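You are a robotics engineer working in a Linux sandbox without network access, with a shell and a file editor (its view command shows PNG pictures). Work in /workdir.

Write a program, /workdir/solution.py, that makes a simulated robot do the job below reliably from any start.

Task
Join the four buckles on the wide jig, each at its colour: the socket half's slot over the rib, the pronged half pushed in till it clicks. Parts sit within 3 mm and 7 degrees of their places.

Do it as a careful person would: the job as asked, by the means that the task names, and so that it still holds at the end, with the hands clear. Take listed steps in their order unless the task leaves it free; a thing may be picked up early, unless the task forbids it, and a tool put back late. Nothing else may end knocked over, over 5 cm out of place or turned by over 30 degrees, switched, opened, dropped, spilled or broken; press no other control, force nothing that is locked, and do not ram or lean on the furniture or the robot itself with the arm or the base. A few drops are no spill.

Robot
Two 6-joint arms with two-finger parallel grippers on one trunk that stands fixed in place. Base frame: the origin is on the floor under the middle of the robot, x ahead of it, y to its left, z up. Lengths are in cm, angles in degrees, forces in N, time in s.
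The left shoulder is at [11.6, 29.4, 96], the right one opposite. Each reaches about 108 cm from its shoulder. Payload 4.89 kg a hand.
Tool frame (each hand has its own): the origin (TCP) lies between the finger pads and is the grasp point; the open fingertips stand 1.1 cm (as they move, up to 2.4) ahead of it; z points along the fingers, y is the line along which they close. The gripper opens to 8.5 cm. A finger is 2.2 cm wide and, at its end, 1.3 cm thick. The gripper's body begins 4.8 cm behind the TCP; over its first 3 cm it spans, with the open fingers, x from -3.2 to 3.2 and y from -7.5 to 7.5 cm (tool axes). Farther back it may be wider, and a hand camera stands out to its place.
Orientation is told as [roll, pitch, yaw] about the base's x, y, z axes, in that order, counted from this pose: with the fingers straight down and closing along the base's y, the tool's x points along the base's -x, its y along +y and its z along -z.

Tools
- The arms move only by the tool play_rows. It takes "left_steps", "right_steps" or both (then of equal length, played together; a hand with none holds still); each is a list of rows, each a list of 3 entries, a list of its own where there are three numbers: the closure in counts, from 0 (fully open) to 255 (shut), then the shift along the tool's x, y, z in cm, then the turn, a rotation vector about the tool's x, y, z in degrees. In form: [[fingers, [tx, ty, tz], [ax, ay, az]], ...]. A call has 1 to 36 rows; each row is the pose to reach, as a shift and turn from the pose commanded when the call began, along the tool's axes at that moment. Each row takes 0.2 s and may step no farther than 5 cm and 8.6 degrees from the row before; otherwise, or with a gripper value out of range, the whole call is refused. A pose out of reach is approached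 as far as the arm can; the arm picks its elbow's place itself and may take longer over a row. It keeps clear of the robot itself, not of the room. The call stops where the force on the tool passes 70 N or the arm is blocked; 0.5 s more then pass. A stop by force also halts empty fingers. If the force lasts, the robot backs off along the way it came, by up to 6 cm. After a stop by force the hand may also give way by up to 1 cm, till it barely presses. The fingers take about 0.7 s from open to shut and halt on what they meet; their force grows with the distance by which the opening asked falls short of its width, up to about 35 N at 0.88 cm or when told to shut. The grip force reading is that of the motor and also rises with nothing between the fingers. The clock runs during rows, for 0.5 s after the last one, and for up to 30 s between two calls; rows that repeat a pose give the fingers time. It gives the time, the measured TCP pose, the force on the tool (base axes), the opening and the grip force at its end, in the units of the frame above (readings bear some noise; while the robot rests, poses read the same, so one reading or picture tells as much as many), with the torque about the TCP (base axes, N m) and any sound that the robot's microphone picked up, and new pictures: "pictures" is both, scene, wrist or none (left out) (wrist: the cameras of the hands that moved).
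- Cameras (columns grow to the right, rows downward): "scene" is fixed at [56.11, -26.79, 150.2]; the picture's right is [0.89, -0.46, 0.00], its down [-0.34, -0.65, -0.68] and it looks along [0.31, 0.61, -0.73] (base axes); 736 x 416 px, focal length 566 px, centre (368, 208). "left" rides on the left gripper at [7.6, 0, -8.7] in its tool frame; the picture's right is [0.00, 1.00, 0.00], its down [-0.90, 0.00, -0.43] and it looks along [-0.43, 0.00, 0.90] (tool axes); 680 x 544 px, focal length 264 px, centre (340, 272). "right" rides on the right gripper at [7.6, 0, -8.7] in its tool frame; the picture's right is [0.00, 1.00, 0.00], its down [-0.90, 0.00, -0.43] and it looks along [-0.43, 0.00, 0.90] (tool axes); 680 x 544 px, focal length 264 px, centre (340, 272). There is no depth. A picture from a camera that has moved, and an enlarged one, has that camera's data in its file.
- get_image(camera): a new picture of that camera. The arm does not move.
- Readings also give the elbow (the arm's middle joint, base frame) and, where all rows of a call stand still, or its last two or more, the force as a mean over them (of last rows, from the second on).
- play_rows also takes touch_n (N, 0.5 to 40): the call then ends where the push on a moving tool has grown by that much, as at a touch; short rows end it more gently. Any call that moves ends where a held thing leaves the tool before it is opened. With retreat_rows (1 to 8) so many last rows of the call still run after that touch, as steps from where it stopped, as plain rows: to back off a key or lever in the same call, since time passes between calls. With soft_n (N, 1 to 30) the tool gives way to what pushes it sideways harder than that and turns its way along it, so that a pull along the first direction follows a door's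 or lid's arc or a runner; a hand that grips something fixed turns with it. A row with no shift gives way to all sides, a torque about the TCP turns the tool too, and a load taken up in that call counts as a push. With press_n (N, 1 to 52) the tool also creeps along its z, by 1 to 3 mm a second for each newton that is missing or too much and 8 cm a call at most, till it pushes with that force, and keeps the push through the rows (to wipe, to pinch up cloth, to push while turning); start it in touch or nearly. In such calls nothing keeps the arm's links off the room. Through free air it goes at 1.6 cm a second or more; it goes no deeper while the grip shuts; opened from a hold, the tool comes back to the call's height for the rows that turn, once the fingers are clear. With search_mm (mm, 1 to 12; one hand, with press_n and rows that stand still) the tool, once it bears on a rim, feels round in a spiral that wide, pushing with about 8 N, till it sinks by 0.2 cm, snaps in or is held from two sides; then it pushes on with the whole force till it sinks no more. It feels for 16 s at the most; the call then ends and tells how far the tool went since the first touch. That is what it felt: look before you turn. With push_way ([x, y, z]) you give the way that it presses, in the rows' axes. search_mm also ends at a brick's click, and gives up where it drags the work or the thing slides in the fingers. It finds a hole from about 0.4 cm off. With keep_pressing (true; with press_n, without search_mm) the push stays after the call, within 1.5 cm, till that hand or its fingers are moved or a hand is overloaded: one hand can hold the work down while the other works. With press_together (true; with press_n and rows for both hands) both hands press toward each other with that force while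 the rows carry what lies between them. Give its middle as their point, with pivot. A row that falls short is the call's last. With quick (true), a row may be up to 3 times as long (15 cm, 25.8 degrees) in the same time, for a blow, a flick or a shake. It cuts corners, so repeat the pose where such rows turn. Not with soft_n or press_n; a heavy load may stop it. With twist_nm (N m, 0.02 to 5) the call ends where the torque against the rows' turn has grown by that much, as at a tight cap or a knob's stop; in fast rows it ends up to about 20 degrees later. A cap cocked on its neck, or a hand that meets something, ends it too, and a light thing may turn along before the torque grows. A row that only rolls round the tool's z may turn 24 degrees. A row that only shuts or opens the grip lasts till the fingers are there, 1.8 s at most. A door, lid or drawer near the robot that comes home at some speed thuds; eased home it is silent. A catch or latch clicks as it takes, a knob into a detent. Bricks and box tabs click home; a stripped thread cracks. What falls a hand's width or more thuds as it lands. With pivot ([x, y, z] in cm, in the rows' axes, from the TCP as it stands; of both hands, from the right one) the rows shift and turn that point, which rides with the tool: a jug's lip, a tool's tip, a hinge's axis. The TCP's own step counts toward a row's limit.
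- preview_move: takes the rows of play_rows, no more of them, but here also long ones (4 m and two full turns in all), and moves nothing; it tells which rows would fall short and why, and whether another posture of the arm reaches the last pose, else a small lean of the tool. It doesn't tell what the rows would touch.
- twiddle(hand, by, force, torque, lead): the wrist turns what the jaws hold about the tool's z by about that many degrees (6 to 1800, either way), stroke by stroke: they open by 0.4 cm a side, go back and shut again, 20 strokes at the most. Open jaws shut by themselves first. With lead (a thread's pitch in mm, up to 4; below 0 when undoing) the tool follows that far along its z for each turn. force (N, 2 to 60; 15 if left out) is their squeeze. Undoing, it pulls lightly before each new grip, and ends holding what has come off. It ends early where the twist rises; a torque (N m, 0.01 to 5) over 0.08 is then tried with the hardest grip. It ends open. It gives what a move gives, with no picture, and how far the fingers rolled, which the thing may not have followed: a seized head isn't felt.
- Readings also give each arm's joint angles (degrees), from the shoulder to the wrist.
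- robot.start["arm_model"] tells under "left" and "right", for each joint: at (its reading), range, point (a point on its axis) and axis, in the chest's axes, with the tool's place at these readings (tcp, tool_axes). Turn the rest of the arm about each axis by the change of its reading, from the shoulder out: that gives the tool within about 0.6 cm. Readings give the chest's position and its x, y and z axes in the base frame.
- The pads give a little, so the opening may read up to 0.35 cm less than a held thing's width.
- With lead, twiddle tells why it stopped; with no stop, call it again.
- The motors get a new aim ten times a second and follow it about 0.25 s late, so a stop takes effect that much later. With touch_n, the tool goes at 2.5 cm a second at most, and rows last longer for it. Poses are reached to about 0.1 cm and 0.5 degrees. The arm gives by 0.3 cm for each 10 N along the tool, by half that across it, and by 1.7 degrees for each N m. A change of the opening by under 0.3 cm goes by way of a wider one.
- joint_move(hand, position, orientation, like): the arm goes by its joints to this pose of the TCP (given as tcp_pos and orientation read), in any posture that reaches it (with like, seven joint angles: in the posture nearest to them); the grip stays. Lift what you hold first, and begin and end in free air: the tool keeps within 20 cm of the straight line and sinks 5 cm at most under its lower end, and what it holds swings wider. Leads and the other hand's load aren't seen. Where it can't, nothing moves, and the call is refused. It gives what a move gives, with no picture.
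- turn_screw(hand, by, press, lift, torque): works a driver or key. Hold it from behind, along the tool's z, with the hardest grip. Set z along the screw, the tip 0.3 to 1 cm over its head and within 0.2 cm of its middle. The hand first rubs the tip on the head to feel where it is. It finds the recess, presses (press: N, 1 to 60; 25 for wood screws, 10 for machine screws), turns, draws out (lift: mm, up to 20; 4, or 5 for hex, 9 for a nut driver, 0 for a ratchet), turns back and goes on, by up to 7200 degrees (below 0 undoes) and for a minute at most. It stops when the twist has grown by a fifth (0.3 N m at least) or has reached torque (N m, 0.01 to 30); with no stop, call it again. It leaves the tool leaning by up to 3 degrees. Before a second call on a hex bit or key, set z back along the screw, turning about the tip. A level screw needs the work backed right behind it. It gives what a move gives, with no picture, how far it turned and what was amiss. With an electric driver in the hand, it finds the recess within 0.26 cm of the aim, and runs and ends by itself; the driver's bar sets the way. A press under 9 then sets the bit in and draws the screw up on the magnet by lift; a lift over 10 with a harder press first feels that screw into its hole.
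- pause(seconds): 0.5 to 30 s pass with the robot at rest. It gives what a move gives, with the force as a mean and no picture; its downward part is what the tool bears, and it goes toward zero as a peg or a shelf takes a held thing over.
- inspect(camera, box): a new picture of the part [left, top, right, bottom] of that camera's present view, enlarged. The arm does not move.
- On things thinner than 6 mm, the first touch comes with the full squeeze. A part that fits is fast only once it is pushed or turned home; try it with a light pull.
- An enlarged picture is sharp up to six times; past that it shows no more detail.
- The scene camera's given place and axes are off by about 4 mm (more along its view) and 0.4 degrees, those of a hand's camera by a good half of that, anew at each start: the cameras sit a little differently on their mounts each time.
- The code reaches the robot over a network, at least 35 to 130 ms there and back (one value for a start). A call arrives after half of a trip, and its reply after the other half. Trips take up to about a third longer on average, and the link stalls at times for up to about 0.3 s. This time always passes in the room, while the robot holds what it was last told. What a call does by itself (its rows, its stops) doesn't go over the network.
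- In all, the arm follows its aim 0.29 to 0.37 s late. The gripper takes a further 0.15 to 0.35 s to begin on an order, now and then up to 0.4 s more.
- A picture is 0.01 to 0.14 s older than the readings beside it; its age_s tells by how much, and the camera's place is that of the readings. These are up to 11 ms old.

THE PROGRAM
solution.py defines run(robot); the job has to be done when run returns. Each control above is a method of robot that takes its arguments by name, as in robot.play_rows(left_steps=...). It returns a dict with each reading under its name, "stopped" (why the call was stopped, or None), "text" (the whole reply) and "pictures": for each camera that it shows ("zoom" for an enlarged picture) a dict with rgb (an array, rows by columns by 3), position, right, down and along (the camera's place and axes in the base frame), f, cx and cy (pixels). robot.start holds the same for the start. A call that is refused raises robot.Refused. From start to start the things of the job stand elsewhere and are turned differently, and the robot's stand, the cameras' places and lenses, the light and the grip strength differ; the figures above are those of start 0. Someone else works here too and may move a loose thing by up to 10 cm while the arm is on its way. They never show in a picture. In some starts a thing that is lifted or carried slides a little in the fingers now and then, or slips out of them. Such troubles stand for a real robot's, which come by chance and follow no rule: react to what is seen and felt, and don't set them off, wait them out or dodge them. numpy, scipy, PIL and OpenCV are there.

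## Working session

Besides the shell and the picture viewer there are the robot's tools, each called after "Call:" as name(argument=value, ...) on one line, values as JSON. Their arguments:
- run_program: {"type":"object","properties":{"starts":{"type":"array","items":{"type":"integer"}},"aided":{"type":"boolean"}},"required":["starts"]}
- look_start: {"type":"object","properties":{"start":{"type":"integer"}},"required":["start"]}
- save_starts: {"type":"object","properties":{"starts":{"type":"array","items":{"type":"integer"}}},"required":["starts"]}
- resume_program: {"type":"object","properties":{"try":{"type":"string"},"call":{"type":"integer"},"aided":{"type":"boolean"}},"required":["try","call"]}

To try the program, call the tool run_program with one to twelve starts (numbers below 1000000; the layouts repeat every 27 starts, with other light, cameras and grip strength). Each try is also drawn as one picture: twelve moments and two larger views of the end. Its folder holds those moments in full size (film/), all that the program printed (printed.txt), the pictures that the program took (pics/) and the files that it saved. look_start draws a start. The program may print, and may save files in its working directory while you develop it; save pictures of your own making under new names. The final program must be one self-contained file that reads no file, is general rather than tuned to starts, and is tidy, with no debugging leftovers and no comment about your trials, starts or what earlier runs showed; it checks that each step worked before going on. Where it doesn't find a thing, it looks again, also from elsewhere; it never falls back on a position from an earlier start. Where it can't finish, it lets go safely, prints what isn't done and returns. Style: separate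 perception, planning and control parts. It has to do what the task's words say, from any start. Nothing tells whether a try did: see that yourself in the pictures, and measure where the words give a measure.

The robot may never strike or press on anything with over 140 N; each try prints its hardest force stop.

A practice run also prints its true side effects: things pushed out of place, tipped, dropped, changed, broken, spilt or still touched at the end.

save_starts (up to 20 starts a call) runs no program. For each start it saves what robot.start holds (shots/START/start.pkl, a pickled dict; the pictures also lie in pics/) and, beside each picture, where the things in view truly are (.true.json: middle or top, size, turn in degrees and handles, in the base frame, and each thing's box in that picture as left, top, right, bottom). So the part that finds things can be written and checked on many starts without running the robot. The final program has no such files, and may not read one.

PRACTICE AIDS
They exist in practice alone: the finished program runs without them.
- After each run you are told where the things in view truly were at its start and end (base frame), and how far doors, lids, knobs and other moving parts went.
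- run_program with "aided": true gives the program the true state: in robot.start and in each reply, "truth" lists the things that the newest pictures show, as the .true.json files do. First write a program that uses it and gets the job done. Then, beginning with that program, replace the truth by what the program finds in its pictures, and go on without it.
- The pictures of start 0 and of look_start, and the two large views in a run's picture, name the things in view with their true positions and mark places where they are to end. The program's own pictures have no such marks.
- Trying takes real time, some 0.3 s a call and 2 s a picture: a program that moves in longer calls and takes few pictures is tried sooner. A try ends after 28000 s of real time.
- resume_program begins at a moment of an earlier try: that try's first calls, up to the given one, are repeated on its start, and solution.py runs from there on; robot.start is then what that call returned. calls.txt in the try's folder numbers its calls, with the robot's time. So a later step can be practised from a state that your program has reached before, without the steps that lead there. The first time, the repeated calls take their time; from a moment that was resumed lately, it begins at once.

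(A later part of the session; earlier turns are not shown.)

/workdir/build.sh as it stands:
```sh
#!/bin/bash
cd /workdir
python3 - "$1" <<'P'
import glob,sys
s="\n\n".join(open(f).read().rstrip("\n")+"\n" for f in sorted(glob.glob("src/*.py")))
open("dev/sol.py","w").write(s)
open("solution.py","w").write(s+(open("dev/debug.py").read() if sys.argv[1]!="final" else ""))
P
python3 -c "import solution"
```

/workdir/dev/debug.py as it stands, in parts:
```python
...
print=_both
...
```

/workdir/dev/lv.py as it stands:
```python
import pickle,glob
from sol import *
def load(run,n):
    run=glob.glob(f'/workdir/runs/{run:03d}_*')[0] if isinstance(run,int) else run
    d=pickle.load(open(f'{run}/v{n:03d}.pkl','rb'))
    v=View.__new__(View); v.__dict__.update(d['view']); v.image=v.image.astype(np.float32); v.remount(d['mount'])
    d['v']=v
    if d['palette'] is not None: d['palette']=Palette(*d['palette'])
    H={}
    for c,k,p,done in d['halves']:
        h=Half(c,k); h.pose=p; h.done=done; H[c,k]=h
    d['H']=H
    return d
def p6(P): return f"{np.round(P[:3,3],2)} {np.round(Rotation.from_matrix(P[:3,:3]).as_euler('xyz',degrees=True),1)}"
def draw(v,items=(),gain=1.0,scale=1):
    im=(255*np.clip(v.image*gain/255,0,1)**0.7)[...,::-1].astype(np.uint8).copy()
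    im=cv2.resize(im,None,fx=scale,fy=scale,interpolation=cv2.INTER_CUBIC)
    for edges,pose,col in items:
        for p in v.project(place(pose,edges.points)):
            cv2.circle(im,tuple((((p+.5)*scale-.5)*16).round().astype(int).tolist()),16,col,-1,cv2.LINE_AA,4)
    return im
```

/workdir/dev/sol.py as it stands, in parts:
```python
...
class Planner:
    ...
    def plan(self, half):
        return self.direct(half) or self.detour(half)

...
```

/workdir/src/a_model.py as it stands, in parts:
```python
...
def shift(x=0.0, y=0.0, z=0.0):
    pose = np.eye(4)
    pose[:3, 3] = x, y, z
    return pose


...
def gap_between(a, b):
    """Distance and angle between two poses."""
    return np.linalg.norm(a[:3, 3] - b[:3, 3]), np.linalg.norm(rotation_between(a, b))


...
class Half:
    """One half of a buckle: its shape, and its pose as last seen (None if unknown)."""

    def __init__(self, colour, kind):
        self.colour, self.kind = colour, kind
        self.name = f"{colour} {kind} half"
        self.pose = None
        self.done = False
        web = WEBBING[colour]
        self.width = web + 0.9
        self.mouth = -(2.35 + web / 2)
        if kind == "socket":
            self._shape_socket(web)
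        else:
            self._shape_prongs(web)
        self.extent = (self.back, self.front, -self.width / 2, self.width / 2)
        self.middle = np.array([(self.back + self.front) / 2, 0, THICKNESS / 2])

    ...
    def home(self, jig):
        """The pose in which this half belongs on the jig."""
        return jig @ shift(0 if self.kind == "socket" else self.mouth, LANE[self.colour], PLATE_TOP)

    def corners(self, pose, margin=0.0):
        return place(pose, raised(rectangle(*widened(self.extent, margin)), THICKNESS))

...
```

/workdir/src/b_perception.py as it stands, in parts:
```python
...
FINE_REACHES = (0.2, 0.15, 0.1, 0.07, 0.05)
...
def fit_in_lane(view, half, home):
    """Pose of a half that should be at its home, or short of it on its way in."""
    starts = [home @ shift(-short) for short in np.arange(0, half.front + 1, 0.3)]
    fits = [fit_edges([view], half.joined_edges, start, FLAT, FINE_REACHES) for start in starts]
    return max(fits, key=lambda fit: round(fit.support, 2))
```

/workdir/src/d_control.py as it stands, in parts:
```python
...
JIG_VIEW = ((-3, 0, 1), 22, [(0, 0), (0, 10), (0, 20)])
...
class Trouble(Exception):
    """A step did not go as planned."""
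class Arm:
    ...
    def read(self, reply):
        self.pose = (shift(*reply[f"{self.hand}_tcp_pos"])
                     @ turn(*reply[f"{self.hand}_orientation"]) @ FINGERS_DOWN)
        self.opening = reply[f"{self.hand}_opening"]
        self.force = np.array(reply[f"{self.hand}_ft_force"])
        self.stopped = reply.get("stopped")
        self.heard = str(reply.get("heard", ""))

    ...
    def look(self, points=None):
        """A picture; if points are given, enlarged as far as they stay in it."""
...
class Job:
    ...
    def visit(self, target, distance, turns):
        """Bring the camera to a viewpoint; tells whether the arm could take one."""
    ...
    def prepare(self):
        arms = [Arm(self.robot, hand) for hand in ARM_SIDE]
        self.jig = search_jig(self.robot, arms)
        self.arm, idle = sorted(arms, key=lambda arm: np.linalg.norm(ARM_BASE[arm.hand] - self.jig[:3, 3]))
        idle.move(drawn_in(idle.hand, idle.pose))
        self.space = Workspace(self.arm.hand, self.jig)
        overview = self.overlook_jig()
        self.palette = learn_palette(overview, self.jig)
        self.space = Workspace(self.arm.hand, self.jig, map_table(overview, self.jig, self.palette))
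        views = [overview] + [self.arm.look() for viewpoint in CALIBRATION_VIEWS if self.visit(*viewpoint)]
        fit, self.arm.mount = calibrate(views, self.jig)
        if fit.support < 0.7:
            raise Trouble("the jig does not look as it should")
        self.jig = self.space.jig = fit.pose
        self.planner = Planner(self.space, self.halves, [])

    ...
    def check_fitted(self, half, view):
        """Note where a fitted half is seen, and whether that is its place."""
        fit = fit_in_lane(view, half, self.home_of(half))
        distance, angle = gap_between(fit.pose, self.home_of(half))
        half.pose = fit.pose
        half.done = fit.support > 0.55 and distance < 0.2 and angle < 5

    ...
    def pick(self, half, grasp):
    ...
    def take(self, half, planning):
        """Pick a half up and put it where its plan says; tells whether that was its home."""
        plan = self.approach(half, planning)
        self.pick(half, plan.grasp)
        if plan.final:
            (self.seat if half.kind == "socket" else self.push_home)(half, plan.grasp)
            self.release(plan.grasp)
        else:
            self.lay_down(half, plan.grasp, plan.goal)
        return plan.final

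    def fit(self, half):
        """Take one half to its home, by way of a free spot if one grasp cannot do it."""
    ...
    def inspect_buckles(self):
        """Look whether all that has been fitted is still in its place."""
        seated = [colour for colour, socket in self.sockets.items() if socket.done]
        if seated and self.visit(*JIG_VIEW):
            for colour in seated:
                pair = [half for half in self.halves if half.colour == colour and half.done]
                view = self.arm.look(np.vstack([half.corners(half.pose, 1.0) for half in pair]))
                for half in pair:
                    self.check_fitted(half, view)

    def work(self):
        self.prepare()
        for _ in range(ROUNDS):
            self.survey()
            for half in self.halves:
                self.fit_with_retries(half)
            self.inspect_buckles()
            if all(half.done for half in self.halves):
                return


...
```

Call:
run_program(starts=[4,5,12,16,17,18,22,23,24,26,35,41])

```text
start 4: the program ran to its end; ended at 455 s after 229 calls; force stops 0; side effects: none; picture: runs/013_start4/film.png
truly, at the start (base frame, cm): buckle socket half middle [80.2, -31.1, 74.6], turned -119.0 degrees; buckle socket half middle [91.9, -19.2, 74.6], turned -142.0 degrees; buckle socket half middle [70.1, -46.0, 74.6], turned -156.0 degrees; buckle socket half middle [83.3, -23.5, 74.6], turned -132.0 degrees; buckle prong half middle [76.7, -19.9, 74.6], turned -140.0 degrees; buckle prong half middle [61.0, -34.9, 74.6], turned -167.0 degrees; buckle prong half middle [98.1, -10.2, 74.6], turned -165.0 degrees; buckle prong half middle [71.3, -26.6, 74.6], turned -114.0 degrees; large lock plunger middle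 [49.3, -54.5, 76.1], turned -135.0 degrees; large lock shell middle [55.6, -60.9, 76.4], turned -135.0 degrees; large lock plunger middle [44.0, -59.8, 76.1], turned -135.0 degrees; large lock spring middle [47.1, -62.9, 75.7], turned -135.0 degrees; large lock shell middle [50.3, -66.2, 76.4], turned -135.0 degrees; lock parts board middle [47.1, -62.9, 75.6], turned -135.0 degrees; large lock plunger middle [38.7, -65.1, 76.1], turned -135.0 degrees; large lock spring middle [41.8, -68.2, 75.7], turned -135.0 degrees
truly, at the end (base frame, cm): buckle socket half middle [100.8, -32.5, 75.6], turned -135.0 degrees; buckle socket half middle [96.0, -37.2, 75.6], turned -135.0 degrees; buckle socket half middle [90.7, -42.2, 75.6], turned -135.0 degrees; buckle socket half middle [85.1, -47.5, 75.6], turned -135.0 degrees; buckle prong half middle [99.2, -30.8, 75.6], turned -135.0 degrees; buckle prong half middle [94.3, -35.6, 75.6], turned -135.0 degrees; buckle prong half middle [89.1, -40.6, 75.6], turned -135.0 degrees; buckle prong half middle [83.5, -45.9, 75.6], turned -135.0 degrees; leaflet middle [106.3, -53.6, 87.3], turned -135.0 degrees
red socket half: it is no longer where it was seen
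orange socket half: the arm was stopped: stopped in row 8 (right hand): the held thing left the tool; the comm
orange socket half: it is not between the fingers
All four buckles are joined.

start 5: the program ran to its end; ended at 366 s after 200 calls; force stops 0; side effects: none; picture: runs/013_start5/film.png
truly, at the start (base frame, cm): buckle socket half middle [74.7, -31.7, 74.6], turned -109.0 degrees; buckle socket half middle [93.0, -14.4, 74.6], turned -132.0 degrees; buckle socket half middle [68.4, -43.7, 74.6], turned -164.0 degrees; buckle socket half middle [85.2, -23.1, 74.6], turned -123.0 degrees; buckle prong half middle [76.5, -17.2, 74.6], turned -150.0 degrees; buckle prong half middle [62.0, -38.5, 74.6], turned -127.0 degrees; buckle prong half middle [81.7, -12.0, 74.6], turned -119.0 degrees; buckle prong half middle [71.7, -22.9, 74.6], turned -135.0 degrees; large lock shell middle [55.6, -60.9, 76.4], turned -135.0 degrees; large lock plunger middle [49.3, -54.5, 76.1], turned -135.0 degrees; large lock shell middle [50.3, -66.2, 76.4], turned -135.0 degrees; large lock spring middle [47.1, -62.9, 75.7], turned -135.0 degrees; large lock plunger middle [44.0, -59.8, 76.1], turned -135.0 degrees; lock parts board middle [47.1, -62.9, 75.6], turned -135.0 degrees; large lock shell middle [45.0, -71.5, 76.4], turned -135.0 degrees; large lock spring middle [41.8, -68.2, 75.7], turned -135.0 degrees
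truly, at the end (base frame, cm): buckle socket half middle [100.8, -32.4, 75.6], turned -135.0 degrees; buckle socket half middle [95.9, -37.2, 75.6], turned -135.0 degrees; buckle socket half middle [90.7, -42.2, 75.6], turned -135.0 degrees; buckle socket half middle [85.0, -47.6, 75.6], turned -135.0 degrees; buckle prong half middle [99.2, -30.8, 75.6], turned -135.0 degrees; buckle prong half middle [94.3, -35.6, 75.6], turned -135.0 degrees; buckle prong half middle [89.1, -40.6, 75.6], turned -135.0 degrees; buckle prong half middle [83.4, -46.0, 75.6], turned -135.0 degrees; leaflet middle [107.4, -51.9, 87.3], turned -134.0 degrees
black socket half: it is not between the fingers
All four buckles are joined.

start 12: the program ran to its end; ended at 359 s after 203 calls; force stops 0; side effects: none; picture: runs/013_start12/film.png
truly, at the start (base frame, cm): buckle socket half middle [77.2, -33.0, 74.6], turned -142.0 degrees; buckle socket half middle [91.8, -21.1, 74.6], turned -134.0 degrees; buckle socket half middle [71.7, -38.3, 74.6], turned -103.0 degrees; buckle socket half middle [85.9, -25.5, 74.6], turned -138.0 degrees; buckle prong half middle [87.8, -14.4, 74.6], turned -108.0 degrees; buckle prong half middle [62.5, -41.5, 74.6], turned -148.0 degrees; buckle prong half middle [96.8, -12.5, 74.6], turned -119.0 degrees; buckle prong half middle [72.9, -23.4, 74.6], turned -146.0 degrees; large lock plunger middle [49.3, -54.5, 76.1], turned -135.0 degrees; large lock spring middle [52.4, -57.6, 75.7], turned -135.0 degrees; large lock plunger middle [44.0, -59.8, 76.1], turned -135.0 degrees; large lock shell middle [55.6, -60.9, 76.4], turned -135.0 degrees; large lock spring middle [47.1, -62.9, 75.7], turned -135.0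 degrees; lock parts board middle [47.1, -62.9, 75.6], turned -135.0 degrees; large lock shell middle [50.3, -66.2, 76.4], turned -135.0 degrees; large lock plunger middle [38.7, -65.1, 76.1], turned -135.0 degrees
truly, at the end (base frame, cm): buckle socket half middle [100.8, -32.5, 75.6], turned -135.0 degrees; buckle socket half middle [95.9, -37.2, 75.6], turned -135.0 degrees; buckle socket half middle [90.7, -42.2, 75.6], turned -135.0 degrees; buckle socket half middle [85.1, -47.5, 75.6], turned -135.0 degrees; buckle prong half middle [99.2, -30.9, 75.6], turned -135.0 degrees; buckle prong half middle [94.3, -35.6, 75.6], turned -135.0 degrees; buckle prong half middle [89.1, -40.6, 75.6], turned -135.0 degrees; buckle prong half middle [83.5, -45.9, 75.6], turned -135.0 degrees; leaflet middle [105.3, -51.2, 87.3], turned -135.0 degrees
black socket half: the arm was stopped: stopped in row 6 (right hand): the held thing left the tool; the comma
All four buckles are joined.

start 16: the program ran to its end; ended at 318 s after 168 calls; force stops 0; side effects: none; picture: runs/013_start16/film.png
truly, at the start (base frame, cm): buckle socket half middle [74.8, -33.8, 74.6], turned -131.0 degrees; buckle socket half middle [101.2, -23.7, 74.6], turned -129.0 degrees; buckle socket half middle [73.5, -51.6, 74.6], turned -113.0 degrees; buckle socket half middle [83.7, -27.0, 74.6], turned -121.0 degrees; buckle prong half middle [79.0, -17.0, 74.6], turned -131.0 degrees; buckle prong half middle [65.4, -34.6, 74.6], turned -156.0 degrees; buckle prong half middle [87.6, -10.4, 74.6], turned -125.0 degrees; buckle prong half middle [69.9, -23.5, 74.6], turned -129.0 degrees; large lock plunger middle [49.3, -54.5, 76.1], turned -135.0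 degrees; large lock shell middle [55.6, -60.9, 76.4], turned -135.0 degrees; large lock plunger middle [44.0, -59.8, 76.1], turned -135.0 degrees; large lock spring middle [47.1, -62.9, 75.7], turned -135.0 degrees; large lock shell middle [50.3, -66.2, 76.4], turned -135.0 degrees; lock parts board middle [47.1, -62.9, 75.6], turned -135.0 degrees; large lock plunger middle [38.7, -65.1, 76.1], turned -135.0 degrees; large lock spring middle [41.8, -68.2, 75.7], turned -135.0 degrees
truly, at the end (base frame, cm): buckle socket half middle [100.8, -32.5, 75.6], turned -135.0 degrees; buckle socket half middle [95.9, -37.3, 75.6], turned -135.0 degrees; buckle socket half middle [90.6, -42.2, 75.6], turned -135.0 degrees; buckle socket half middle [85.1, -47.5, 75.6], turned -135.0 degrees; buckle prong half middle [99.2, -30.9, 75.6], turned -135.0 degrees; buckle prong half middle [94.2, -35.6, 75.6], turned -135.0 degrees; buckle prong half middle [89.0, -40.6, 75.6], turned -135.0 degrees; buckle prong half middle [83.5, -45.9, 75.6], turned -135.0 degrees; leaflet middle [109.2, -47.3, 87.3], turned -129.0 degrees; large lock shell middle [55.6, -60.9, 76.4], turned -135.0 degrees
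All four buckles are joined.

start 17: the program ran to its end; ended at 373 s after 194 calls; force stops 0; side effects: none; picture: runs/013_start17/film.png
truly, at the start (base frame, cm): buckle socket half middle [77.6, -30.9, 74.6], turned -123.0 degrees; buckle socket half middle [105.9, -21.7, 74.6], turned -109.0 degrees; buckle socket half middle [74.8, -39.4, 74.6], turned -159.0 degrees; buckle socket half middle [85.5, -28.8, 74.6], turned -144.0 degrees; buckle prong half middle [81.8, -12.8, 74.6], turned -107.0 degrees; buckle prong half middle [61.3, -41.8, 74.6], turned -112.0 degrees; buckle prong half middle [93.2, -9.8, 74.6], turned -118.0 degrees; buckle prong half middle [72.8, -22.7, 74.6], turned -124.0 degrees; large lock plunger middle [49.3, -54.5, 76.1], turned -135.0 degrees; large lock plunger middle [44.0, -59.8, 76.1], turned -135.0 degrees; large lock shell middle [55.6, -60.9, 76.4], turned -135.0 degrees; large lock spring middle [47.1, -62.9, 75.7], turned -135.0 degrees; lock parts board middle [47.1, -62.9, 75.6], turned -135.0 degrees; large lock shell middle [50.3, -66.2, 76.4], turned -135.0 degrees; large lock plunger middle [38.7, -65.1, 76.1], turned -135.0 degrees; large lock spring middle [41.8, -68.2, 75.7], turned -135.0 degrees
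truly, at the end (base frame, cm): buckle socket half middle [100.8, -32.5, 75.6], turned -135.0 degrees; buckle socket half middle [96.0, -37.2, 75.6], turned -135.0 degrees; buckle socket half middle [90.7, -42.1, 75.6], turned -135.0 degrees; buckle socket half middle [85.1, -47.5, 75.6], turned -135.0 degrees; buckle prong half middle [99.2, -30.9, 75.6], turned -135.0 degrees; buckle prong half middle [94.3, -35.6, 75.6], turned -135.0 degrees; buckle prong half middle [89.1, -40.5, 75.6], turned -135.0 degrees; buckle prong half middle [83.5, -45.9, 75.6], turned -135.0 degrees; leaflet middle [108.0, -46.9, 87.3], turned -127.0 degrees
red socket half: it is not between the fingers
All four buckles are joined.

start 18: the program ran to its end; ended at 302 s after 177 calls; force stops 0; side effects: none; picture: runs/013_start18/film.png
truly, at the start (base frame, cm): buckle socket half middle [79.4, -32.0, 74.6], turned -124.0 degrees; buckle socket half middle [105.5, -20.1, 74.6], turned -125.0 degrees; buckle socket half middle [69.1, -41.3, 74.6], turned -131.0 degrees; buckle socket half middle [83.5, -24.1, 74.6], turned -115.0 degrees; buckle prong half middle [91.5, -19.5, 74.6], turned -132.0 degrees; buckle prong half middle [61.6, -34.4, 74.6], turned -122.0 degrees; buckle prong half middle [81.7, -11.8, 74.6], turned -121.0 degrees; buckle prong half middle [69.0, -25.2, 74.6], turned -120.0 degrees; large lock plunger middle [49.3, -54.5, 76.1], turned -135.0 degrees; large lock shell middle [55.6, -60.9, 76.4], turned -135.0 degrees; large lock plunger middle [44.0, -59.8, 76.1], turned -135.0 degrees; large lock shell middle [50.3, -66.2, 76.4], turned -135.0 degrees; large lock spring middle [47.1, -62.9, 75.7], turned -135.0 degrees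; lock parts board middle [47.1, -62.9, 75.6], turned -135.0 degrees; large lock plunger middle [38.7, -65.1, 76.1], turned -135.0 degrees; large lock shell middle [45.0, -71.5, 76.4], turned -135.0 degrees
truly, at the end (base frame, cm): buckle socket half middle [100.9, -32.5, 75.6], turned -135.0 degrees; buckle socket half middle [95.9, -37.3, 75.6], turned -135.0 degrees; buckle socket half middle [90.7, -42.2, 75.6], turned -135.0 degrees; buckle socket half middle [85.0, -47.6, 75.6], turned -135.0 degrees; buckle prong half middle [99.2, -30.8, 75.6], turned -135.0 degrees; buckle prong half middle [94.2, -35.7, 75.6], turned -135.0 degrees; buckle prong half middle [89.1, -40.6, 75.6], turned -135.0 degrees; buckle prong half middle [83.4, -46.0, 75.6], turned -135.0 degrees; leaflet middle [109.4, -51.8, 87.3], turned -123.0 degrees; large lock shell middle [55.6, -60.9, 76.4], turned -135.0 degrees
All four buckles are joined.

start 22: the program ran to its end; ended at 298 s after 160 calls; force stops 0; side effects: none; picture: runs/013_start22/film.png
truly, at the start (base frame, cm): buckle socket half middle [75.2, -35.7, 74.6], turned -124.0 degrees; buckle socket half middle [86.1, -14.8, 74.6], turned -154.0 degrees; buckle socket half middle [69.9, -46.9, 74.6], turned -126.0 degrees; buckle socket half middle [83.2, -24.7, 74.6], turned -151.0 degrees; buckle prong half middle [73.1, -18.5, 74.6], turned -140.0 degrees; buckle prong half middle [62.0, -38.3, 74.6], turned -172.0 degrees; buckle prong half middle [97.9, -15.5, 74.6], turned -141.0 degrees; buckle prong half middle [71.4, -25.9, 74.6], turned -139.0 degrees; large lock plunger middle [49.3, -54.5, 76.1], turned -135.0 degrees; large lock shell middle [55.6, -60.9, 76.4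], turned -135.0 degrees; large lock plunger middle [44.0, -59.8, 76.1], turned -135.0 degrees; large lock shell middle [50.3, -66.2, 76.4], turned -135.0 degrees; lock parts board middle [47.1, -62.9, 75.6], turned -135.0 degrees; large lock plunger middle [38.7, -65.1, 76.1], turned -135.0 degrees; large lock shell middle [45.0, -71.5, 76.4], turned -135.0 degrees; leaflet middle [69.8, -85.6, 87.3], turned -135.0 degrees
truly, at the end (base frame, cm): buckle socket half middle [100.8, -32.5, 75.6], turned -135.0 degrees; buckle socket half middle [95.9, -37.3, 75.6], turned -135.0 degrees; buckle socket half middle [90.7, -42.2, 75.6], turned -135.0 degrees; buckle socket half middle [85.1, -47.5, 75.6], turned -135.0 degrees; buckle prong half middle [99.2, -30.9, 75.6], turned -135.0 degrees; buckle prong half middle [94.3, -35.7, 75.6], turned -135.0 degrees; buckle prong half middle [89.0, -40.6, 75.6], turned -135.0 degrees; buckle prong half middle [83.5, -45.9, 75.6], turned -135.0 degrees; leaflet middle [109.0, -54.0, 87.3], turned -127.0 degrees; large lock shell middle [55.6, -60.9, 76.4], turned -135.0 degrees
All four buckles are joined.

start 23: the program ran to its end; ended at 387 s after 229 calls; force stops 0; side effects: none; picture: runs/013_start23/film.png
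truly, at the start (base frame, cm): buckle socket half middle [77.8, -31.6, 74.6], turned -118.0 degrees; buckle socket half middle [94.7, -15.5, 74.6], turned -153.0 degrees; buckle socket half middle [71.2, -37.8, 74.6], turned -140.0 degrees; buckle socket half middle [87.7, -25.9, 74.6], turned -157.0 degrees; buckle prong half middle [78.8, -21.7, 74.6], turned -107.0 degrees; buckle prong half middle [62.1, -43.2, 74.6], turned -153.0 degrees; buckle prong half middle [88.7, -8.2, 74.6], turned -123.0 degrees; buckle prong half middle [71.3, -24.8, 74.6], turned -132.0 degrees; large lock plunger middle [49.3, -54.5, 76.1], turned -135.0 degrees; large lock plunger middle [44.0, -59.8, 76.1], turned -135.0 degrees; large lock shell middle [55.6, -60.9, 76.4], turned -135.0 degrees; large lock plunger middle [38.7, -65.1, 76.1], turned -135.0 degrees; lock parts board middle [47.1, -62.9, 75.6], turned -135.0 degrees; large lock shell middle [50.3, -66.2, 76.4], turned -135.0 degrees; large lock spring middle [41.8, -68.2, 75.7], turned -135.0 degrees; large lock shell middle [45.0, -71.5, 76.4], turned -135.0 degrees
truly, at the end (base frame, cm): buckle socket half middle [100.8, -32.5, 75.6], turned -135.0 degrees; buckle socket half middle [95.9, -37.2, 75.6], turned -135.0 degrees; buckle socket half middle [90.7, -42.2, 75.6], turned -135.0 degrees; buckle socket half middle [85.0, -47.6, 75.6], turned -135.0 degrees; buckle prong half middle [99.2, -30.9, 75.6], turned -135.0 degrees; buckle prong half middle [94.3, -35.6, 75.6], turned -135.0 degrees; buckle prong half middle [89.1, -40.6, 75.6], turned -135.0 degrees; buckle prong half middle [83.4, -46.0, 75.6], turned -135.0 degrees; leaflet middle [106.1, -54.1, 87.3], turned -129.0 degrees; large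 lock shell middle [55.6, -60.9, 76.4], turned -135.0 degrees
black pronged half: it is no longer where it was seen
orange pronged half: the arm was stopped: stopped in row 8 (right hand): the held thing left the tool; the com
All four buckles are joined.

start 24: the program ran to its end; ended at 304 s after 163 calls; force stops 0; side effects: none; picture: runs/013_start24/film.png
truly, at the start (base frame, cm): buckle socket half middle [79.4, -34.4, 74.6], turned -153.0 degrees; buckle socket half middle [103.1, -21.4, 74.6], turned -132.0 degrees; buckle socket half middle [71.4, -37.9, 74.6], turned -134.0 degrees; buckle socket half middle [87.2, -24.4, 74.6], turned -132.0 degrees; buckle prong half middle [88.0, -16.1, 74.6], turned -127.0 degrees; buckle prong half middle [64.9, -42.5, 74.6], turned -104.0 degrees; buckle prong half middle [91.6, -7.9, 74.6], turned -114.0 degrees; buckle prong half middle [74.5, -24.4, 74.6], turned -141.0 degrees; large lock plunger middle [49.3, -54.5, 76.1], turned -135.0 degrees; large lock plunger middle [44.0, -59.8, 76.1], turned -135.0 degrees; large lock shell middle [55.6, -60.9, 76.4], turned -135.0 degrees; large lock spring middle [47.1, -62.9, 75.7], turned -135.0 degrees; lock parts board middle [47.1, -62.9, 75.6], turned -135.0 degrees; large lock shell middle [50.3, -66.2, 76.4], turned -135.0 degrees; large lock plunger middle [38.7, -65.1, 76.1], turned -135.0 degrees; large lock spring middle [41.8, -68.2, 75.7], turned -135.0 degrees
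truly, at the end (base frame, cm): buckle socket half middle [100.9, -32.5, 75.6], turned -135.0 degrees; buckle socket half middle [95.9, -37.2, 75.6], turned -135.0 degrees; buckle socket half middle [90.7, -42.2, 75.6], turned -135.0 degrees; buckle socket half middle [85.1, -47.6, 75.6], turned -135.0 degrees; buckle prong half middle [99.2, -30.9, 75.6], turned -135.0 degrees; buckle prong half middle [94.3, -35.6, 75.6], turned -135.0 degrees; buckle prong half middle [89.1, -40.6, 75.6], turned -135.0 degrees; buckle prong half middle [83.4, -45.9, 75.6], turned -135.0 degrees; leaflet middle [107.0, -53.2, 87.3], turned -124.0 degrees
All four buckles are joined.

start 26: the program ran to its end; ended at 500 s after 208 calls; force stops 0; side effects: none; picture: runs/013_start26/film.png
truly, at the start (base frame, cm): buckle socket half middle [72.7, -36.5, 74.6], turned -112.0 degrees; buckle socket half middle [96.9, -14.7, 74.6], turned -127.0 degrees; buckle socket half middle [74.1, -48.8, 74.6], turned -126.0 degrees; buckle socket half middle [83.7, -27.3, 74.6], turned -116.0 degrees; buckle prong half middle [90.3, -21.4, 74.6], turned -128.0 degrees; buckle prong half middle [61.0, -40.8, 74.6], turned -177.0 degrees; buckle prong half middle [90.5, -8.5, 74.6], turned -151.0 degrees; buckle prong half middle [72.5, -26.3, 74.6], turned -129.0 degrees; large lock shell middle [55.6, -60.9, 76.4], turned -135.0 degrees; large lock plunger middle [49.3, -54.5, 76.1], turned -135.0 degrees; large lock shell middle [50.3, -66.2, 76.4], turned -135.0 degrees; large lock plunger middle [44.0, -59.8, 76.1], turned -135.0 degrees; large lock spring middle [47.1, -62.9, 75.7], turned -135.0 degrees; lock parts board middle [47.1, -62.9, 75.6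], turned -135.0 degrees; large lock shell middle [45.0, -71.5, 76.4], turned -135.0 degrees; large lock plunger middle [38.7, -65.1, 76.1], turned -135.0 degrees
truly, at the end (base frame, cm): buckle socket half middle [100.8, -32.5, 75.6], turned -135.0 degrees; buckle socket half middle [96.0, -37.2, 75.6], turned -135.0 degrees; buckle socket half middle [90.7, -42.1, 75.6], turned -135.0 degrees; buckle socket half middle [85.0, -47.6, 75.6], turned -135.0 degrees; buckle prong half middle [99.2, -30.9, 75.6], turned -135.0 degrees; buckle prong half middle [94.3, -35.6, 75.6], turned -135.0 degrees; buckle prong half middle [89.1, -40.5, 75.6], turned -135.0 degrees; buckle prong half middle [83.4, -46.0, 75.6], turned -135.0 degrees; leaflet middle [109.3, -49.4, 87.3], turned -125.0 degrees; large lock shell middle [55.6, -60.9, 76.4], turned -135.0 degrees
black pronged half: it is not seen in its place
Not fitted: black pronged half

start 35: the program ran to its end; ended at 278 s after 155 calls; force stops 0; side effects: none; picture: runs/013_start35/film.png
truly, at the start (base frame, cm): buckle socket half middle [77.4, 18.9, 74.6], turned -49.0 degrees; buckle socket half middle [83.8, 48.6, 74.6], turned -78.0 degrees; buckle socket half middle [88.2, 5.6, 74.6], turned -94.0 degrees; buckle socket half middle [79.8, 32.2, 74.6], turned -82.0 degrees; buckle prong half middle [67.2, 30.3, 74.6], turned -84.0 degrees; buckle prong half middle [67.5, 13.3, 74.6], turned -117.0 degrees; buckle prong half middle [66.7, 39.4, 74.6], turned -53.0 degrees; buckle prong half middle [68.6, 22.1, 74.6], turned -79.0 degrees; large lock plunger middle [73.4, -13.7, 76.1], turned -90.0 degrees; large lock plunger middle [73.4, -21.2, 76.1], turned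 -90.0 degrees; large lock shell middle [82.4, -13.7, 76.4], turned -90.0 degrees; large lock spring middle [77.8, -21.2, 75.7], turned -90.0 degrees; lock parts board middle [77.8, -21.2, 75.6], turned -90.0 degrees; large lock shell middle [82.4, -21.2, 76.4], turned -90.0 degrees; large lock plunger middle [73.4, -28.7, 76.1], turned -90.0 degrees
truly, at the end (base frame, cm): buckle socket half middle [94.3, 38.3, 75.6], turned -90.0 degrees; buckle socket half middle [94.2, 31.5, 75.6], turned -90.0 degrees; buckle socket half middle [94.0, 24.2, 75.6], turned -90.0 degrees; buckle socket half middle [93.8, 16.5, 75.6], turned -90.0 degrees; buckle prong half middle [92.0, 38.3, 75.6], turned -90.0 degrees; buckle prong half middle [91.9, 31.5, 75.6], turned -90.0 degrees; buckle prong half middle [91.7, 24.2, 75.6], turned -90.0 degrees; buckle prong half middle [91.5, 16.5, 75.6], turned -90.0 degrees; leaflet middle [113.8, 29.1, 87.3], turned -86.0 degrees; large lock plunger middle [73.4, -13.7, 76.1], turned -90.0 degrees; large lock plunger middle [73.4, -21.2, 76.1], turned -90.0 degrees; large lock shell middle [82.4, -13.7, 76.4], turned -90.0 degrees
All four buckles are joined.

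start 41: the program ran to its end; ended at 459 s after 227 calls; force stops 0; side effects: none; picture: runs/013_start41/film.png
truly, at the start (base frame, cm): buckle socket half middle [71.3, -39.8, 74.6], turned -111.0 degrees; buckle socket half middle [82.9, -27.0, 74.6], turned -122.0 degrees; buckle socket half middle [65.4, -49.1, 74.6], turned -133.0 degrees; buckle socket half middle [78.2, -34.9, 74.6], turned -134.0 degrees; buckle prong half middle [70.8, -26.9, 74.6], turned -107.0 degrees; buckle prong half middle [56.7, -40.6, 74.6], turned -124.0 degrees; buckle prong half middle [90.9, -21.6, 74.6], turned -121.0 degrees; buckle prong half middle [65.4, -32.1, 74.6], turned -142.0 degrees; large lock plunger middle [42.2, -61.6, 76.1], turned -135.0 degrees; large lock shell middle [48.6, -68.0, 76.4], turned -135.0 degrees; large lock plunger middle [36.9, -66.9, 76.1], turned -135.0 degrees; large lock spring middle [40.0, -70.0, 75.7], turned -135.0 degrees; large lock shell middle [43.3, -73.3, 76.4], turned -135.0 degrees; lock parts board middle [40.0, -70.0, 75.6], turned -135.0 degrees; large lock plunger middle [31.6, -72.2, 76.1], turned -135.0 degrees; large lock spring middle [34.7, -75.3, 75.7], turned -135.0 degrees
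truly, at the end (base frame, cm): buckle socket half middle [93.8, -39.5, 75.6], turned -135.0 degrees; buckle socket half middle [88.9, -44.3, 75.6], turned -135.0 degrees; buckle socket half middle [83.7, -49.2, 75.6], turned -135.0 degrees; buckle socket half middle [78.0, -54.6, 75.6], turned -135.0 degrees; buckle prong half middle [92.2, -37.9, 75.6], turned -135.0 degrees; buckle prong half middle [87.3, -42.6, 75.6], turned -135.0 degrees; buckle prong half middle [82.0, -47.6, 75.6], turned -135.0 degrees; buckle prong half middle [76.4, -53.0, 75.6], turned -135.0 degrees; leaflet middle [100.6, -62.1, 87.3], turned -137.0 degrees; large lock shell middle [48.6, -68.0, 76.4], turned -135.0 degrees
red socket half: the arm was stopped: stopped in row 7 (right hand): the held thing left the tool; the command
red socket half: it is not between the fingers
orange socket half: the arm was stopped: stopped in row 8 (right hand): the held thing left the tool; the comm
All four buckles are joined.
```

```bash
cd /workdir; grep -A16 "== black pronged" runs/013_start26/log.txt | cut -c1-170 | tail -36; echo; grep "black pronged" runs/013_start23/log.txt | cut -c1-170; echo; grep "red socket" runs/013_start4/log.txt | cut -c1-170; grep -h "sight" runs/013*/log.txt | cut -c1-150
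```

```text
t=230.8 == black pronged half 180/-20/c0.0 final
   picked op 4.66 off [0.02, -0.0, 0.04]
   held v27 [-0.04, -0.07, -0.02] [-0.3, 0.5, -0.1] sup 0.97 0.9
     t=250.2 stop=TOUCH heard= F=[-0.1, -0.4, 0.5]
   lower 0.02 from [-0.04, 0.08, 0.62] [-0.2, 0.0, 0.2] to [-0.0, -0.04, 0.02] [0.3, -0.2, -0.3] F [0.2, -0.4, 0.5]
     t=256.8 stop=None heard=snap F=[-4.9, 3.8, 2.5]
   slide True [0.01, 0.02, -0.03] [-0.2, 0.4, 0.1] F [-6.2, -0.8, 2.5]
   check v28 black pronged half False [-3.11, 0.05, 0.0] [0.0, 0.0, 0.1] sup 0.89 0.3
black pronged half: it is not seen in its place
   check v29 red socket half True [0.06, 0.07, 0.0] [0.0, 0.0, -0.0] sup 0.86 1.0
   check v29 red pronged half True [-0.02, 0.0, 0.0] [0.0, 0.0, -0.0] sup 1.0 1.0
   check v30 blue socket half True [0.06, 0.08, 0.0] [0.0, 0.0, 0.3] sup 0.85 1.0
   check v30 blue pronged half True [-0.03, 0.0, 0.0] [0.0, 0.0, 0.0] sup 1.0 1.0
   check v31 black socket half True [0.07, 0.06, 0.0] [0.0, 0.0, -0.3] sup 0.85 1.0
   check v32 orange socket half True [0.06, -0.02, 0.0] [0.0, 0.0, -0.1] sup 1.0 1.0
      sight v34 black pronged half [('T', 0.58, 0.71), ('L', 0.58, 0.63), ('T', 0.58, 0.6), ('L', 0.58, 0.56)]
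      sight v36 black pronged half [('T', 0.53, 0.76), ('T', 0.52, 0.71), ('T', 0.55, 0.65), ('T', 0.51, 0.69)]

  survey black pronged half [-27.35, 19.36, 0.0] [0.0, 0.0, 12.3]
      sight v27 black pronged half []
black pronged half: it is no longer where it was seen
  survey black pronged half [-23.08, 12.53, 0.0] [0.0, 0.0, 10.3]
   examine v34 black pronged half [-23.09, 12.45, 0.0] [0.0, 0.0, 10.2] moved [-0.02, -0.08, 0.0] [0.0, 0.0, -0.1]
t=280.2 == black pronged half 180/-20/c0.0 final
   check v36 black pronged half True [-0.03, -0.07, 0.0] [0.0, 0.0, 0.1] sup 0.85 1.0
   check v40 black pronged half True [-0.02, -0.0, 0.0] [0.0, 0.0, -0.1] sup 1.0 1.0
   check v49 black pronged half True [-0.01, -0.01, 0.0] [0.0, 0.0, -0.1] sup 1.0 1.0

  survey red socket half [-15.62, -2.39, 0.0] [0.0, 0.0, 16.4]
      sight v8 red socket half []
red socket half: it is no longer where it was seen
  survey red socket half [-18.64, -10.19, 0.0] [0.0, 0.0, 9.9]
   examine v11 red socket half [-18.64, -10.22, 0.0] [0.0, 0.0, 9.6] moved [-0.01, -0.02, 0.0] [0.0, 0.0, -0.3]
t=77.9 == red socket half 180/-30/c0.2 final
   check v13 red socket half True [0.04, -0.0, 0.0] [0.0, 0.0, 0.2] sup 1.0 1.0
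   check v21 red socket half True [0.03, -0.02, 0.0] [0.0, 0.0, 0.2] sup 0.99 1.0
   check v27 red socket half True [0.05, -0.0, 0.0] [0.0, 0.0, 0.1] sup 1.0 1.0
   check v49 red socket half True [0.03, 0.01, 0.0] [0.0, 0.0, 0.2] sup 0.86 1.0
      sight v27 black pronged half []
      sight v34 black pronged half [('T', 0.58, 0.71), ('L', 0.58, 0.63), ('T', 0.58, 0.6), ('L', 0.58, 0.56)]
      sight v36 black pronged half [('T', 0.53, 0.76), ('T', 0.52, 0.71), ('T', 0.55, 0.65), ('T', 0.51, 0.69)]
      sight v38 black pronged half [('T', 0.53, 0.73), ('T', 0.53, 0.65), ('T', 0.5, 0.64), ('T', 0.55, 0.58)]
      sight v47 black pronged half [('T', 0.59, 0.66), ('L', 0.59, 0.61), ('T', 0.59, 0.61), ('L', 0.59, 0.6)]
      sight v49 black pronged half [('T', 0.53, 0.69), ('T', 0.52, 0.69), ('T', 0.51, 0.68), ('T', 0.58, 0.6)]
      sight v51 black pronged half [('T', 0.54, 0.73), ('T', 0.54, 0.67), ('T', 0.5, 0.64), ('T', 0.55, 0.59)]
      sight v57 black pronged half [('T', 0.59, 0.63), ('L', 0.59, 0.62), ('L', 0.59, 0.59), ('T', 0.59, 0.59)]
      sight v59 black pronged half [('T', 0.53, 0.77), ('T', 0.52, 0.72), ('T', 0.56, 0.62), ('T', 0.56, 0.61)]
      sight v61 black pronged half [('T', 0.54, 0.73), ('T', 0.54, 0.71), ('L', 0.54, 0.6), ('L', 0.55, 0.56)]
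      sight v8 red socket half []
      sight v25 orange socket half [('T', 0.93, 0.92), ('T', 0.93, 0.92), ('L', 0.93, 0.77), ('L', 0.93, 0.74)]
      sight v26 orange socket half [('T', 0.89, 0.99), ('L', 0.89, 0.53), ('T', 0.78, 0.59), ('L', 0.78, 0.36)]
      sight v10 orange socket half [('T', 0.83, 0.77), ('L', 0.83, 0.74), ('T', 0.73, 0.61), ('L', 0.73, 0.58)]
      sight v11 orange socket half [('T', 0.84, 0.77), ('L', 0.84, 0.75), ('T', 0.72, 0.6), ('T', 0.7, 0.56)]
```

```bash
cd /workdir; python3 - <<'E'
def sub(s,a,b):
    assert s.count(a)==1,(s.count(a),a)
    return s.replace(a,b)
p='src/a_model.py'; s=open(p).read()
s=sub(s,'''    """One half of a buckle: its shape, and its pose as last seen (None if unknown)."""
''','''    """One half of a buckle: its shape, and its pose as last seen (None if unknown).

    It is `placed` once it has been felt or heard going home, and `done` while it is seen there.
    """
''')
s=sub(s,'''        self.done = False
''','''        self.placed = self.done = False
''')
open(p,'w').write(s)
p='src/b_perception.py'; s=open(p).read()
s=sub(s,'''FLAT, FINE_REACHES) for start in starts]
    return max(fits, key=lambda fit: round(fit.support, 2))''','''FLAT, FINE_REACHES) for start in starts]
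    return max(fits, key=lambda fit: round(fit.support * fit.seen, 2))''')
open(p,'w').write(s)
p='src/d_control.py'; s=open(p).read()
s=sub(s,'half.done = fit.support > 0.55 and distance','half.done = fit.support * fit.seen > 0.55 and distance')
s=sub(s,'''        if fit.support < 0.7:
            raise Trouble("it is no longer in its lane")''','''        if fit.support * fit.seen < 0.6:
            raise Trouble("it is no longer in its lane")''')
s=sub(s,'''        self.pick(half, plan.grasp)
        if plan.final:
            (self.seat if half.kind == "socket" else self.push_home)(half, plan.grasp)
''','''        self.pick(half, plan.grasp)
        half.placed = False
        if plan.final:
            (self.seat if half.kind == "socket" else self.push_home)(half, plan.grasp)
            half.placed = True
''')
a=s.index('        seated = [colour'); b=s.index('    def work(')
s=s[:a]+'''        seated = [socket for socket in self.sockets.values() if socket.placed]
        if seated and self.visit(*JIG_VIEW):
            for socket in seated:
                pair = [half for half in self.halves if half.colour == socket.colour and half.placed]
                view = self.arm.look(np.vstack([half.corners(half.home(self.jig), 1.0) for half in pair]))
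                for half in pair:
                    self.check_fitted(half, view)

'''+s[b:]
open(p,'w').write(s)
E
./build.sh dev; cd dev; cat > t14.py <<'E'
from lv import *
for run in sorted(glob.glob('/workdir/runs/013_*')):
    ds=[load(run,n) for n in range(1,len(glob.glob(run+'/v*.pkl'))+1)]
    out=[]
    for n,d in enumerate(ds):
        if d['who']=='fit':
            k=[k for k,h in d['H'].items() if not h.done and (k[1]=='socket' or d['H'][k[0],'socket'].done)][0]
            h=d['H'][k]; home=h.home(d['jig']) if k[1]=='socket' else d['H'][k[0],'socket'].pose@shift(h.mouth)
            f=fit_in_lane(d['v'],h,home); out.append(f"{gap_between(f.pose,home)[0]:.2f}/{f.support*f.seen:.2f}")
    print(run[-8:],*out)
E
python3 t14.py; grep -B3 -A12 "sight v10 orange" ../runs/013*/log.txt | cut -c1-200 | head -30
```

```text
_start12 0.06/0.99 0.04/0.98 0.05/0.99 0.08/0.91 0.06/0.87 0.12/0.87 0.08/0.85 0.01/1.00
_start16 0.11/1.00 0.06/1.00 0.06/1.00 0.01/1.00 0.10/0.87 0.06/0.95 0.04/0.87 0.04/1.00
_start17 0.07/1.00 0.07/1.00 0.04/1.00 0.08/0.99 0.07/0.85 0.14/1.00 0.06/0.86 0.03/1.00
_start18 0.06/1.00 0.08/1.00 0.04/0.98 0.09/0.98 0.01/0.87 0.08/0.87 0.05/1.00 0.05/1.00
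_start22 0.05/0.99 0.06/1.00 0.04/0.98 0.03/0.98 0.06/0.87 0.03/0.87 0.03/1.00 0.03/1.00
_start23 0.04/0.99 0.08/0.99 0.03/0.98 0.03/0.99 0.05/1.00 0.08/0.87 0.08/0.85 0.05/1.00
_start24 0.06/1.00 0.01/0.99 0.05/0.99 0.04/0.99 0.04/0.87 0.05/1.00 0.11/0.86 0.03/1.00
_start26 0.05/1.00 0.05/1.00 0.02/0.99 0.06/0.99 0.02/0.88 0.05/0.87 0.03/0.87 0.55/0.08
_start35 0.05/1.00 0.07/1.00 0.09/0.99 0.03/0.99 0.07/1.00 0.03/1.00 0.05/1.00 0.06/1.00
3_start4 0.04/1.00 0.05/1.00 0.06/1.00 0.02/0.87 0.03/0.88 0.02/0.87 0.05/1.00 0.01/1.00
_start41 0.01/1.00 0.07/1.00 0.09/1.00 0.04/0.99 0.01/0.87 0.01/1.00 0.03/0.86 0.05/1.00
3_start5 0.06/1.00 0.12/1.00 0.10/1.00 0.07/0.99 0.06/1.00 0.03/0.87 0.13/1.00 0.04/1.00
../runs/013_start41/log.txt-   picked op 3.38 off [0.0, 0.0, -0.03]
../runs/013_start41/log.txt-     t=55.4 stop=stopped in row 7 (right hand): the held thing left the tool; the commanded pose is now the measured one heard= F=[-0.5, 0.6, -0.1]
../runs/013_start41/log.txt-red socket half: the arm was stopped: stopped in row 7 (right hand): the held thing left the tool; the commanded pose is now the measured one
../runs/013_start41/log.txt:      sight v10 orange socket half [('T', 0.83, 0.77), ('L', 0.83, 0.74), ('T', 0.73, 0.61), ('L', 0.73, 0.58)]
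../runs/013_start41/log.txt-  survey red socket half [-10.62, 3.17, 0.0] [0.0, 0.0, 17.2]
../runs/013_start41/log.txt-  survey blue socket half [-16.47, 12.41, 0.0] [0.0, 0.0, 13.4]
../runs/013_start41/log.txt-  survey black socket half [-12.93, -15.9, 0.0] [0.0, 0.0, 2.4]
../runs/013_start41/log.txt-  survey orange socket half [-13.76, 3.17, 0.0] [0.0, 0.0, 1.0]
../runs/013_start41/log.txt-  survey red pronged half [-26.45, 3.63, 0.0] [0.0, 0.0, 27.8]
../runs/013_start41/log.txt-  survey blue pronged half [-26.87, -16.11, 0.0] [0.0, 0.0, 10.7]
../runs/013_start41/log.txt-  survey black pronged half [-16.31, 21.51, 0.0] [0.0, 0.0, 14.4]
../runs/013_start41/log.txt-  survey orange pronged half [-27.14, -3.94, 0.0] [0.0, 0.0, -6.7]
../runs/013_start41/log.txt-      sight v11 orange socket half [('T', 0.84, 0.77), ('L', 0.84, 0.75), ('T', 0.72, 0.6), ('T', 0.7, 0.56)]
../runs/013_start41/log.txt-   examine v11 orange socket half [-13.75, 3.12, 0.0] [0.0, 0.0, 0.8] moved [0.01, -0.04, 0.0] [0.0, 0.0, -0.2]
../runs/013_start41/log.txt-t=81.5 == orange socket half 0/-20/c0.8 [-19.13, -24.0, 0.0] [0.0, 0.0, -0.0]
../runs/013_start41/log.txt-   picked op 5.39 off [0.01, 0.0, 0.01]
```

```bash
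cd /workdir; sed -n 12,75p runs/013_start41/log.txt | grep -v "survey.*pronged\|survey bl" | cut -c1-170; cd dev; python3 - <<'E'
from lv import *
ims=[]
for n in (10,11,12,13):
    d=load('/workdir/runs/013_start41',n); ims.append(draw(d['v']))
cv2.imwrite('/workdir/pics/t15.png',np.vstack([np.hstack(ims[:2]),np.hstack(ims[2:])]))
E
```

```text
t=44.6 == red socket half 0/0/c0.4 final
   picked op 3.38 off [0.0, 0.0, -0.03]
     t=55.4 stop=stopped in row 7 (right hand): the held thing left the tool; the commanded pose is now the measured one heard= F=[-0.5, 0.6, -0.1]
red socket half: the arm was stopped: stopped in row 7 (right hand): the held thing left the tool; the commanded pose is now the measured one
      sight v10 orange socket half [('T', 0.83, 0.77), ('L', 0.83, 0.74), ('T', 0.73, 0.61), ('L', 0.73, 0.58)]
  survey red socket half [-10.62, 3.17, 0.0] [0.0, 0.0, 17.2]
  survey orange socket half [-13.76, 3.17, 0.0] [0.0, 0.0, 1.0]
      sight v11 orange socket half [('T', 0.84, 0.77), ('L', 0.84, 0.75), ('T', 0.72, 0.6), ('T', 0.7, 0.56)]
   examine v11 orange socket half [-13.75, 3.12, 0.0] [0.0, 0.0, 0.8] moved [0.01, -0.04, 0.0] [0.0, 0.0, -0.2]
t=81.5 == orange socket half 0/-20/c0.8 [-19.13, -24.0, 0.0] [0.0, 0.0, -0.0]
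   picked op 5.39 off [0.01, 0.0, 0.01]
   held v12 [0.08, -0.0, 0.08] [0.1, -2.4, 0.1] sup 0.97 0.93
     t=102.4 stop=TOUCH heard= F=[1.1, 1.0, -0.1]
   lower 0.06 from [0.04, -0.01, 0.82] [0.3, -0.4, 0.2] to [0.08, -0.03, 0.06] [0.2, 0.0, -0.2] F [0.1, 1.5, -0.1]
   examine v13 red socket half [-9.48, 3.02, 1.0] [0.0, 0.0, 3.7] moved [1.04, -0.48, 1.0] [0.0, 0.0, -13.5]
   examine v14 red socket half [-9.48, 3.01, 1.0] [0.0, 0.0, 3.7] moved [-0.0, -0.01, 0.0] [0.0, 0.0, -0.0]
t=116.7 == red socket half 180/-20/c0.0 final
   picked op 3.43 off [-0.01, -0.0, 0.05]
red socket half: it is not between the fingers
  survey red socket half [-2.35, 11.53, 1.0] [0.0, 0.0, 12.2]
  survey orange socket half [-19.05, -24.06, 0.0] [0.0, 0.0, -0.3]
   examine v17 red socket half [-2.43, 11.47, 1.0] [0.0, 0.0, 12.2] moved [-0.09, -0.05, 0.0] [0.0, 0.0, -0.1]
t=157.4 == red socket half 180/-20/c0.0 final
   picked op 3.4 off [0.0, -0.0, -0.01]
   held v18 [0.01, -0.03, 0.02] [-0.1, -0.1, -0.2] sup 1.0 0.89
   lower 0.02 from [0.08, -0.02, 1.33] [0.2, -0.1, -0.0] to [0.03, 0.03, 0.02] [0.1, -0.3, -0.1] F [2.2, 0.1, 7.7]
   check v19 red socket half True [-0.0, 0.01, 0.0] [0.0, 0.0, -0.1] sup 1.0 1.0
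   examine v20 blue socket half [-16.49, 12.34, 0.0] [0.0, 0.0, 13.4] moved [-0.07, -0.04, 0.0] [0.0, 0.0, -0.1]
t=184.4 == blue socket half 180/-20/c0.0 final
   picked op 3.88 off [-0.02, -0.0, -0.01]
   held v21 [-0.02, -0.03, 0.04] [-0.0, -0.0, -0.1] sup 1.0 0.89
   lower 0.04 from [-0.04, 0.02, 1.28] [0.2, -0.1, 0.0] to [0.0, 0.08, 0.04] [-0.0, -0.3, 0.0] F [-0.6, -2.1, 7.3]
   check v22 blue socket half True [0.01, 0.07, 0.0] [0.0, 0.0, -0.0] sup 1.0 1.0
   examine v23 black socket half [-12.91, -15.89, 0.0] [0.0, 0.0, 2.4] moved [-0.03, 0.02, 0.0] [0.0, 0.0, 0.0]
t=214.5 == black socket half 0/-10/c0.2 final
   picked op 4.68 off [0.04, 0.0, -0.07]
   held v24 [-0.03, -0.03, 0.1] [0.0, -0.9, 0.1] sup 0.99 0.89
     t=237.9 stop=TOUCH heard= F=[1.6, -0.7, 1.3]
   lower 0.13 from [-0.01, -0.01, 1.27] [0.2, 0.1, -0.1] to [0.03, 0.03, 0.13] [0.1, -0.0, -0.1] F [1.6, 0.6, 1.3]
   check v25 black socket half True [0.04, 0.08, 0.0] [0.0, 0.0, -0.0] sup 1.0 1.0
   examine v26 orange socket half [-19.1, -24.03, 0.0] [0.0, 0.0, -0.3] moved [-0.04, 0.03, 0.0] [0.0, 0.0, 0.0]
t=248.8 == orange socket half 180/-20/c0.0 final
   picked op 5.4 off [-0.02, 0.0, -0.01]
     t=258.9 stop=stopped in row 8 (right hand): the held thing left the tool; the commanded pose is now the measured one heard= F=[0.8, 0.7, -0.3]
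orange socket half: the arm was stopped: stopped in row 8 (right hand): the held thing left the tool; the commanded pose is now the measured one
   check v27 red socket half True [0.03, 0.06, 0.0] [0.0, 0.0, -0.0] sup 1.0 1.0
   check v28 blue socket half True [0.06, 0.09, 0.0] [0.0, 0.0, -0.0] sup 0.98 1.0
   check v29 black socket half True [0.06, 0.03, 0.0] [0.0, 0.0, -0.1] sup 0.98 1.0
  survey orange socket half [-15.8, -20.67, 0.0] [0.0, 0.0, 1.4]
```

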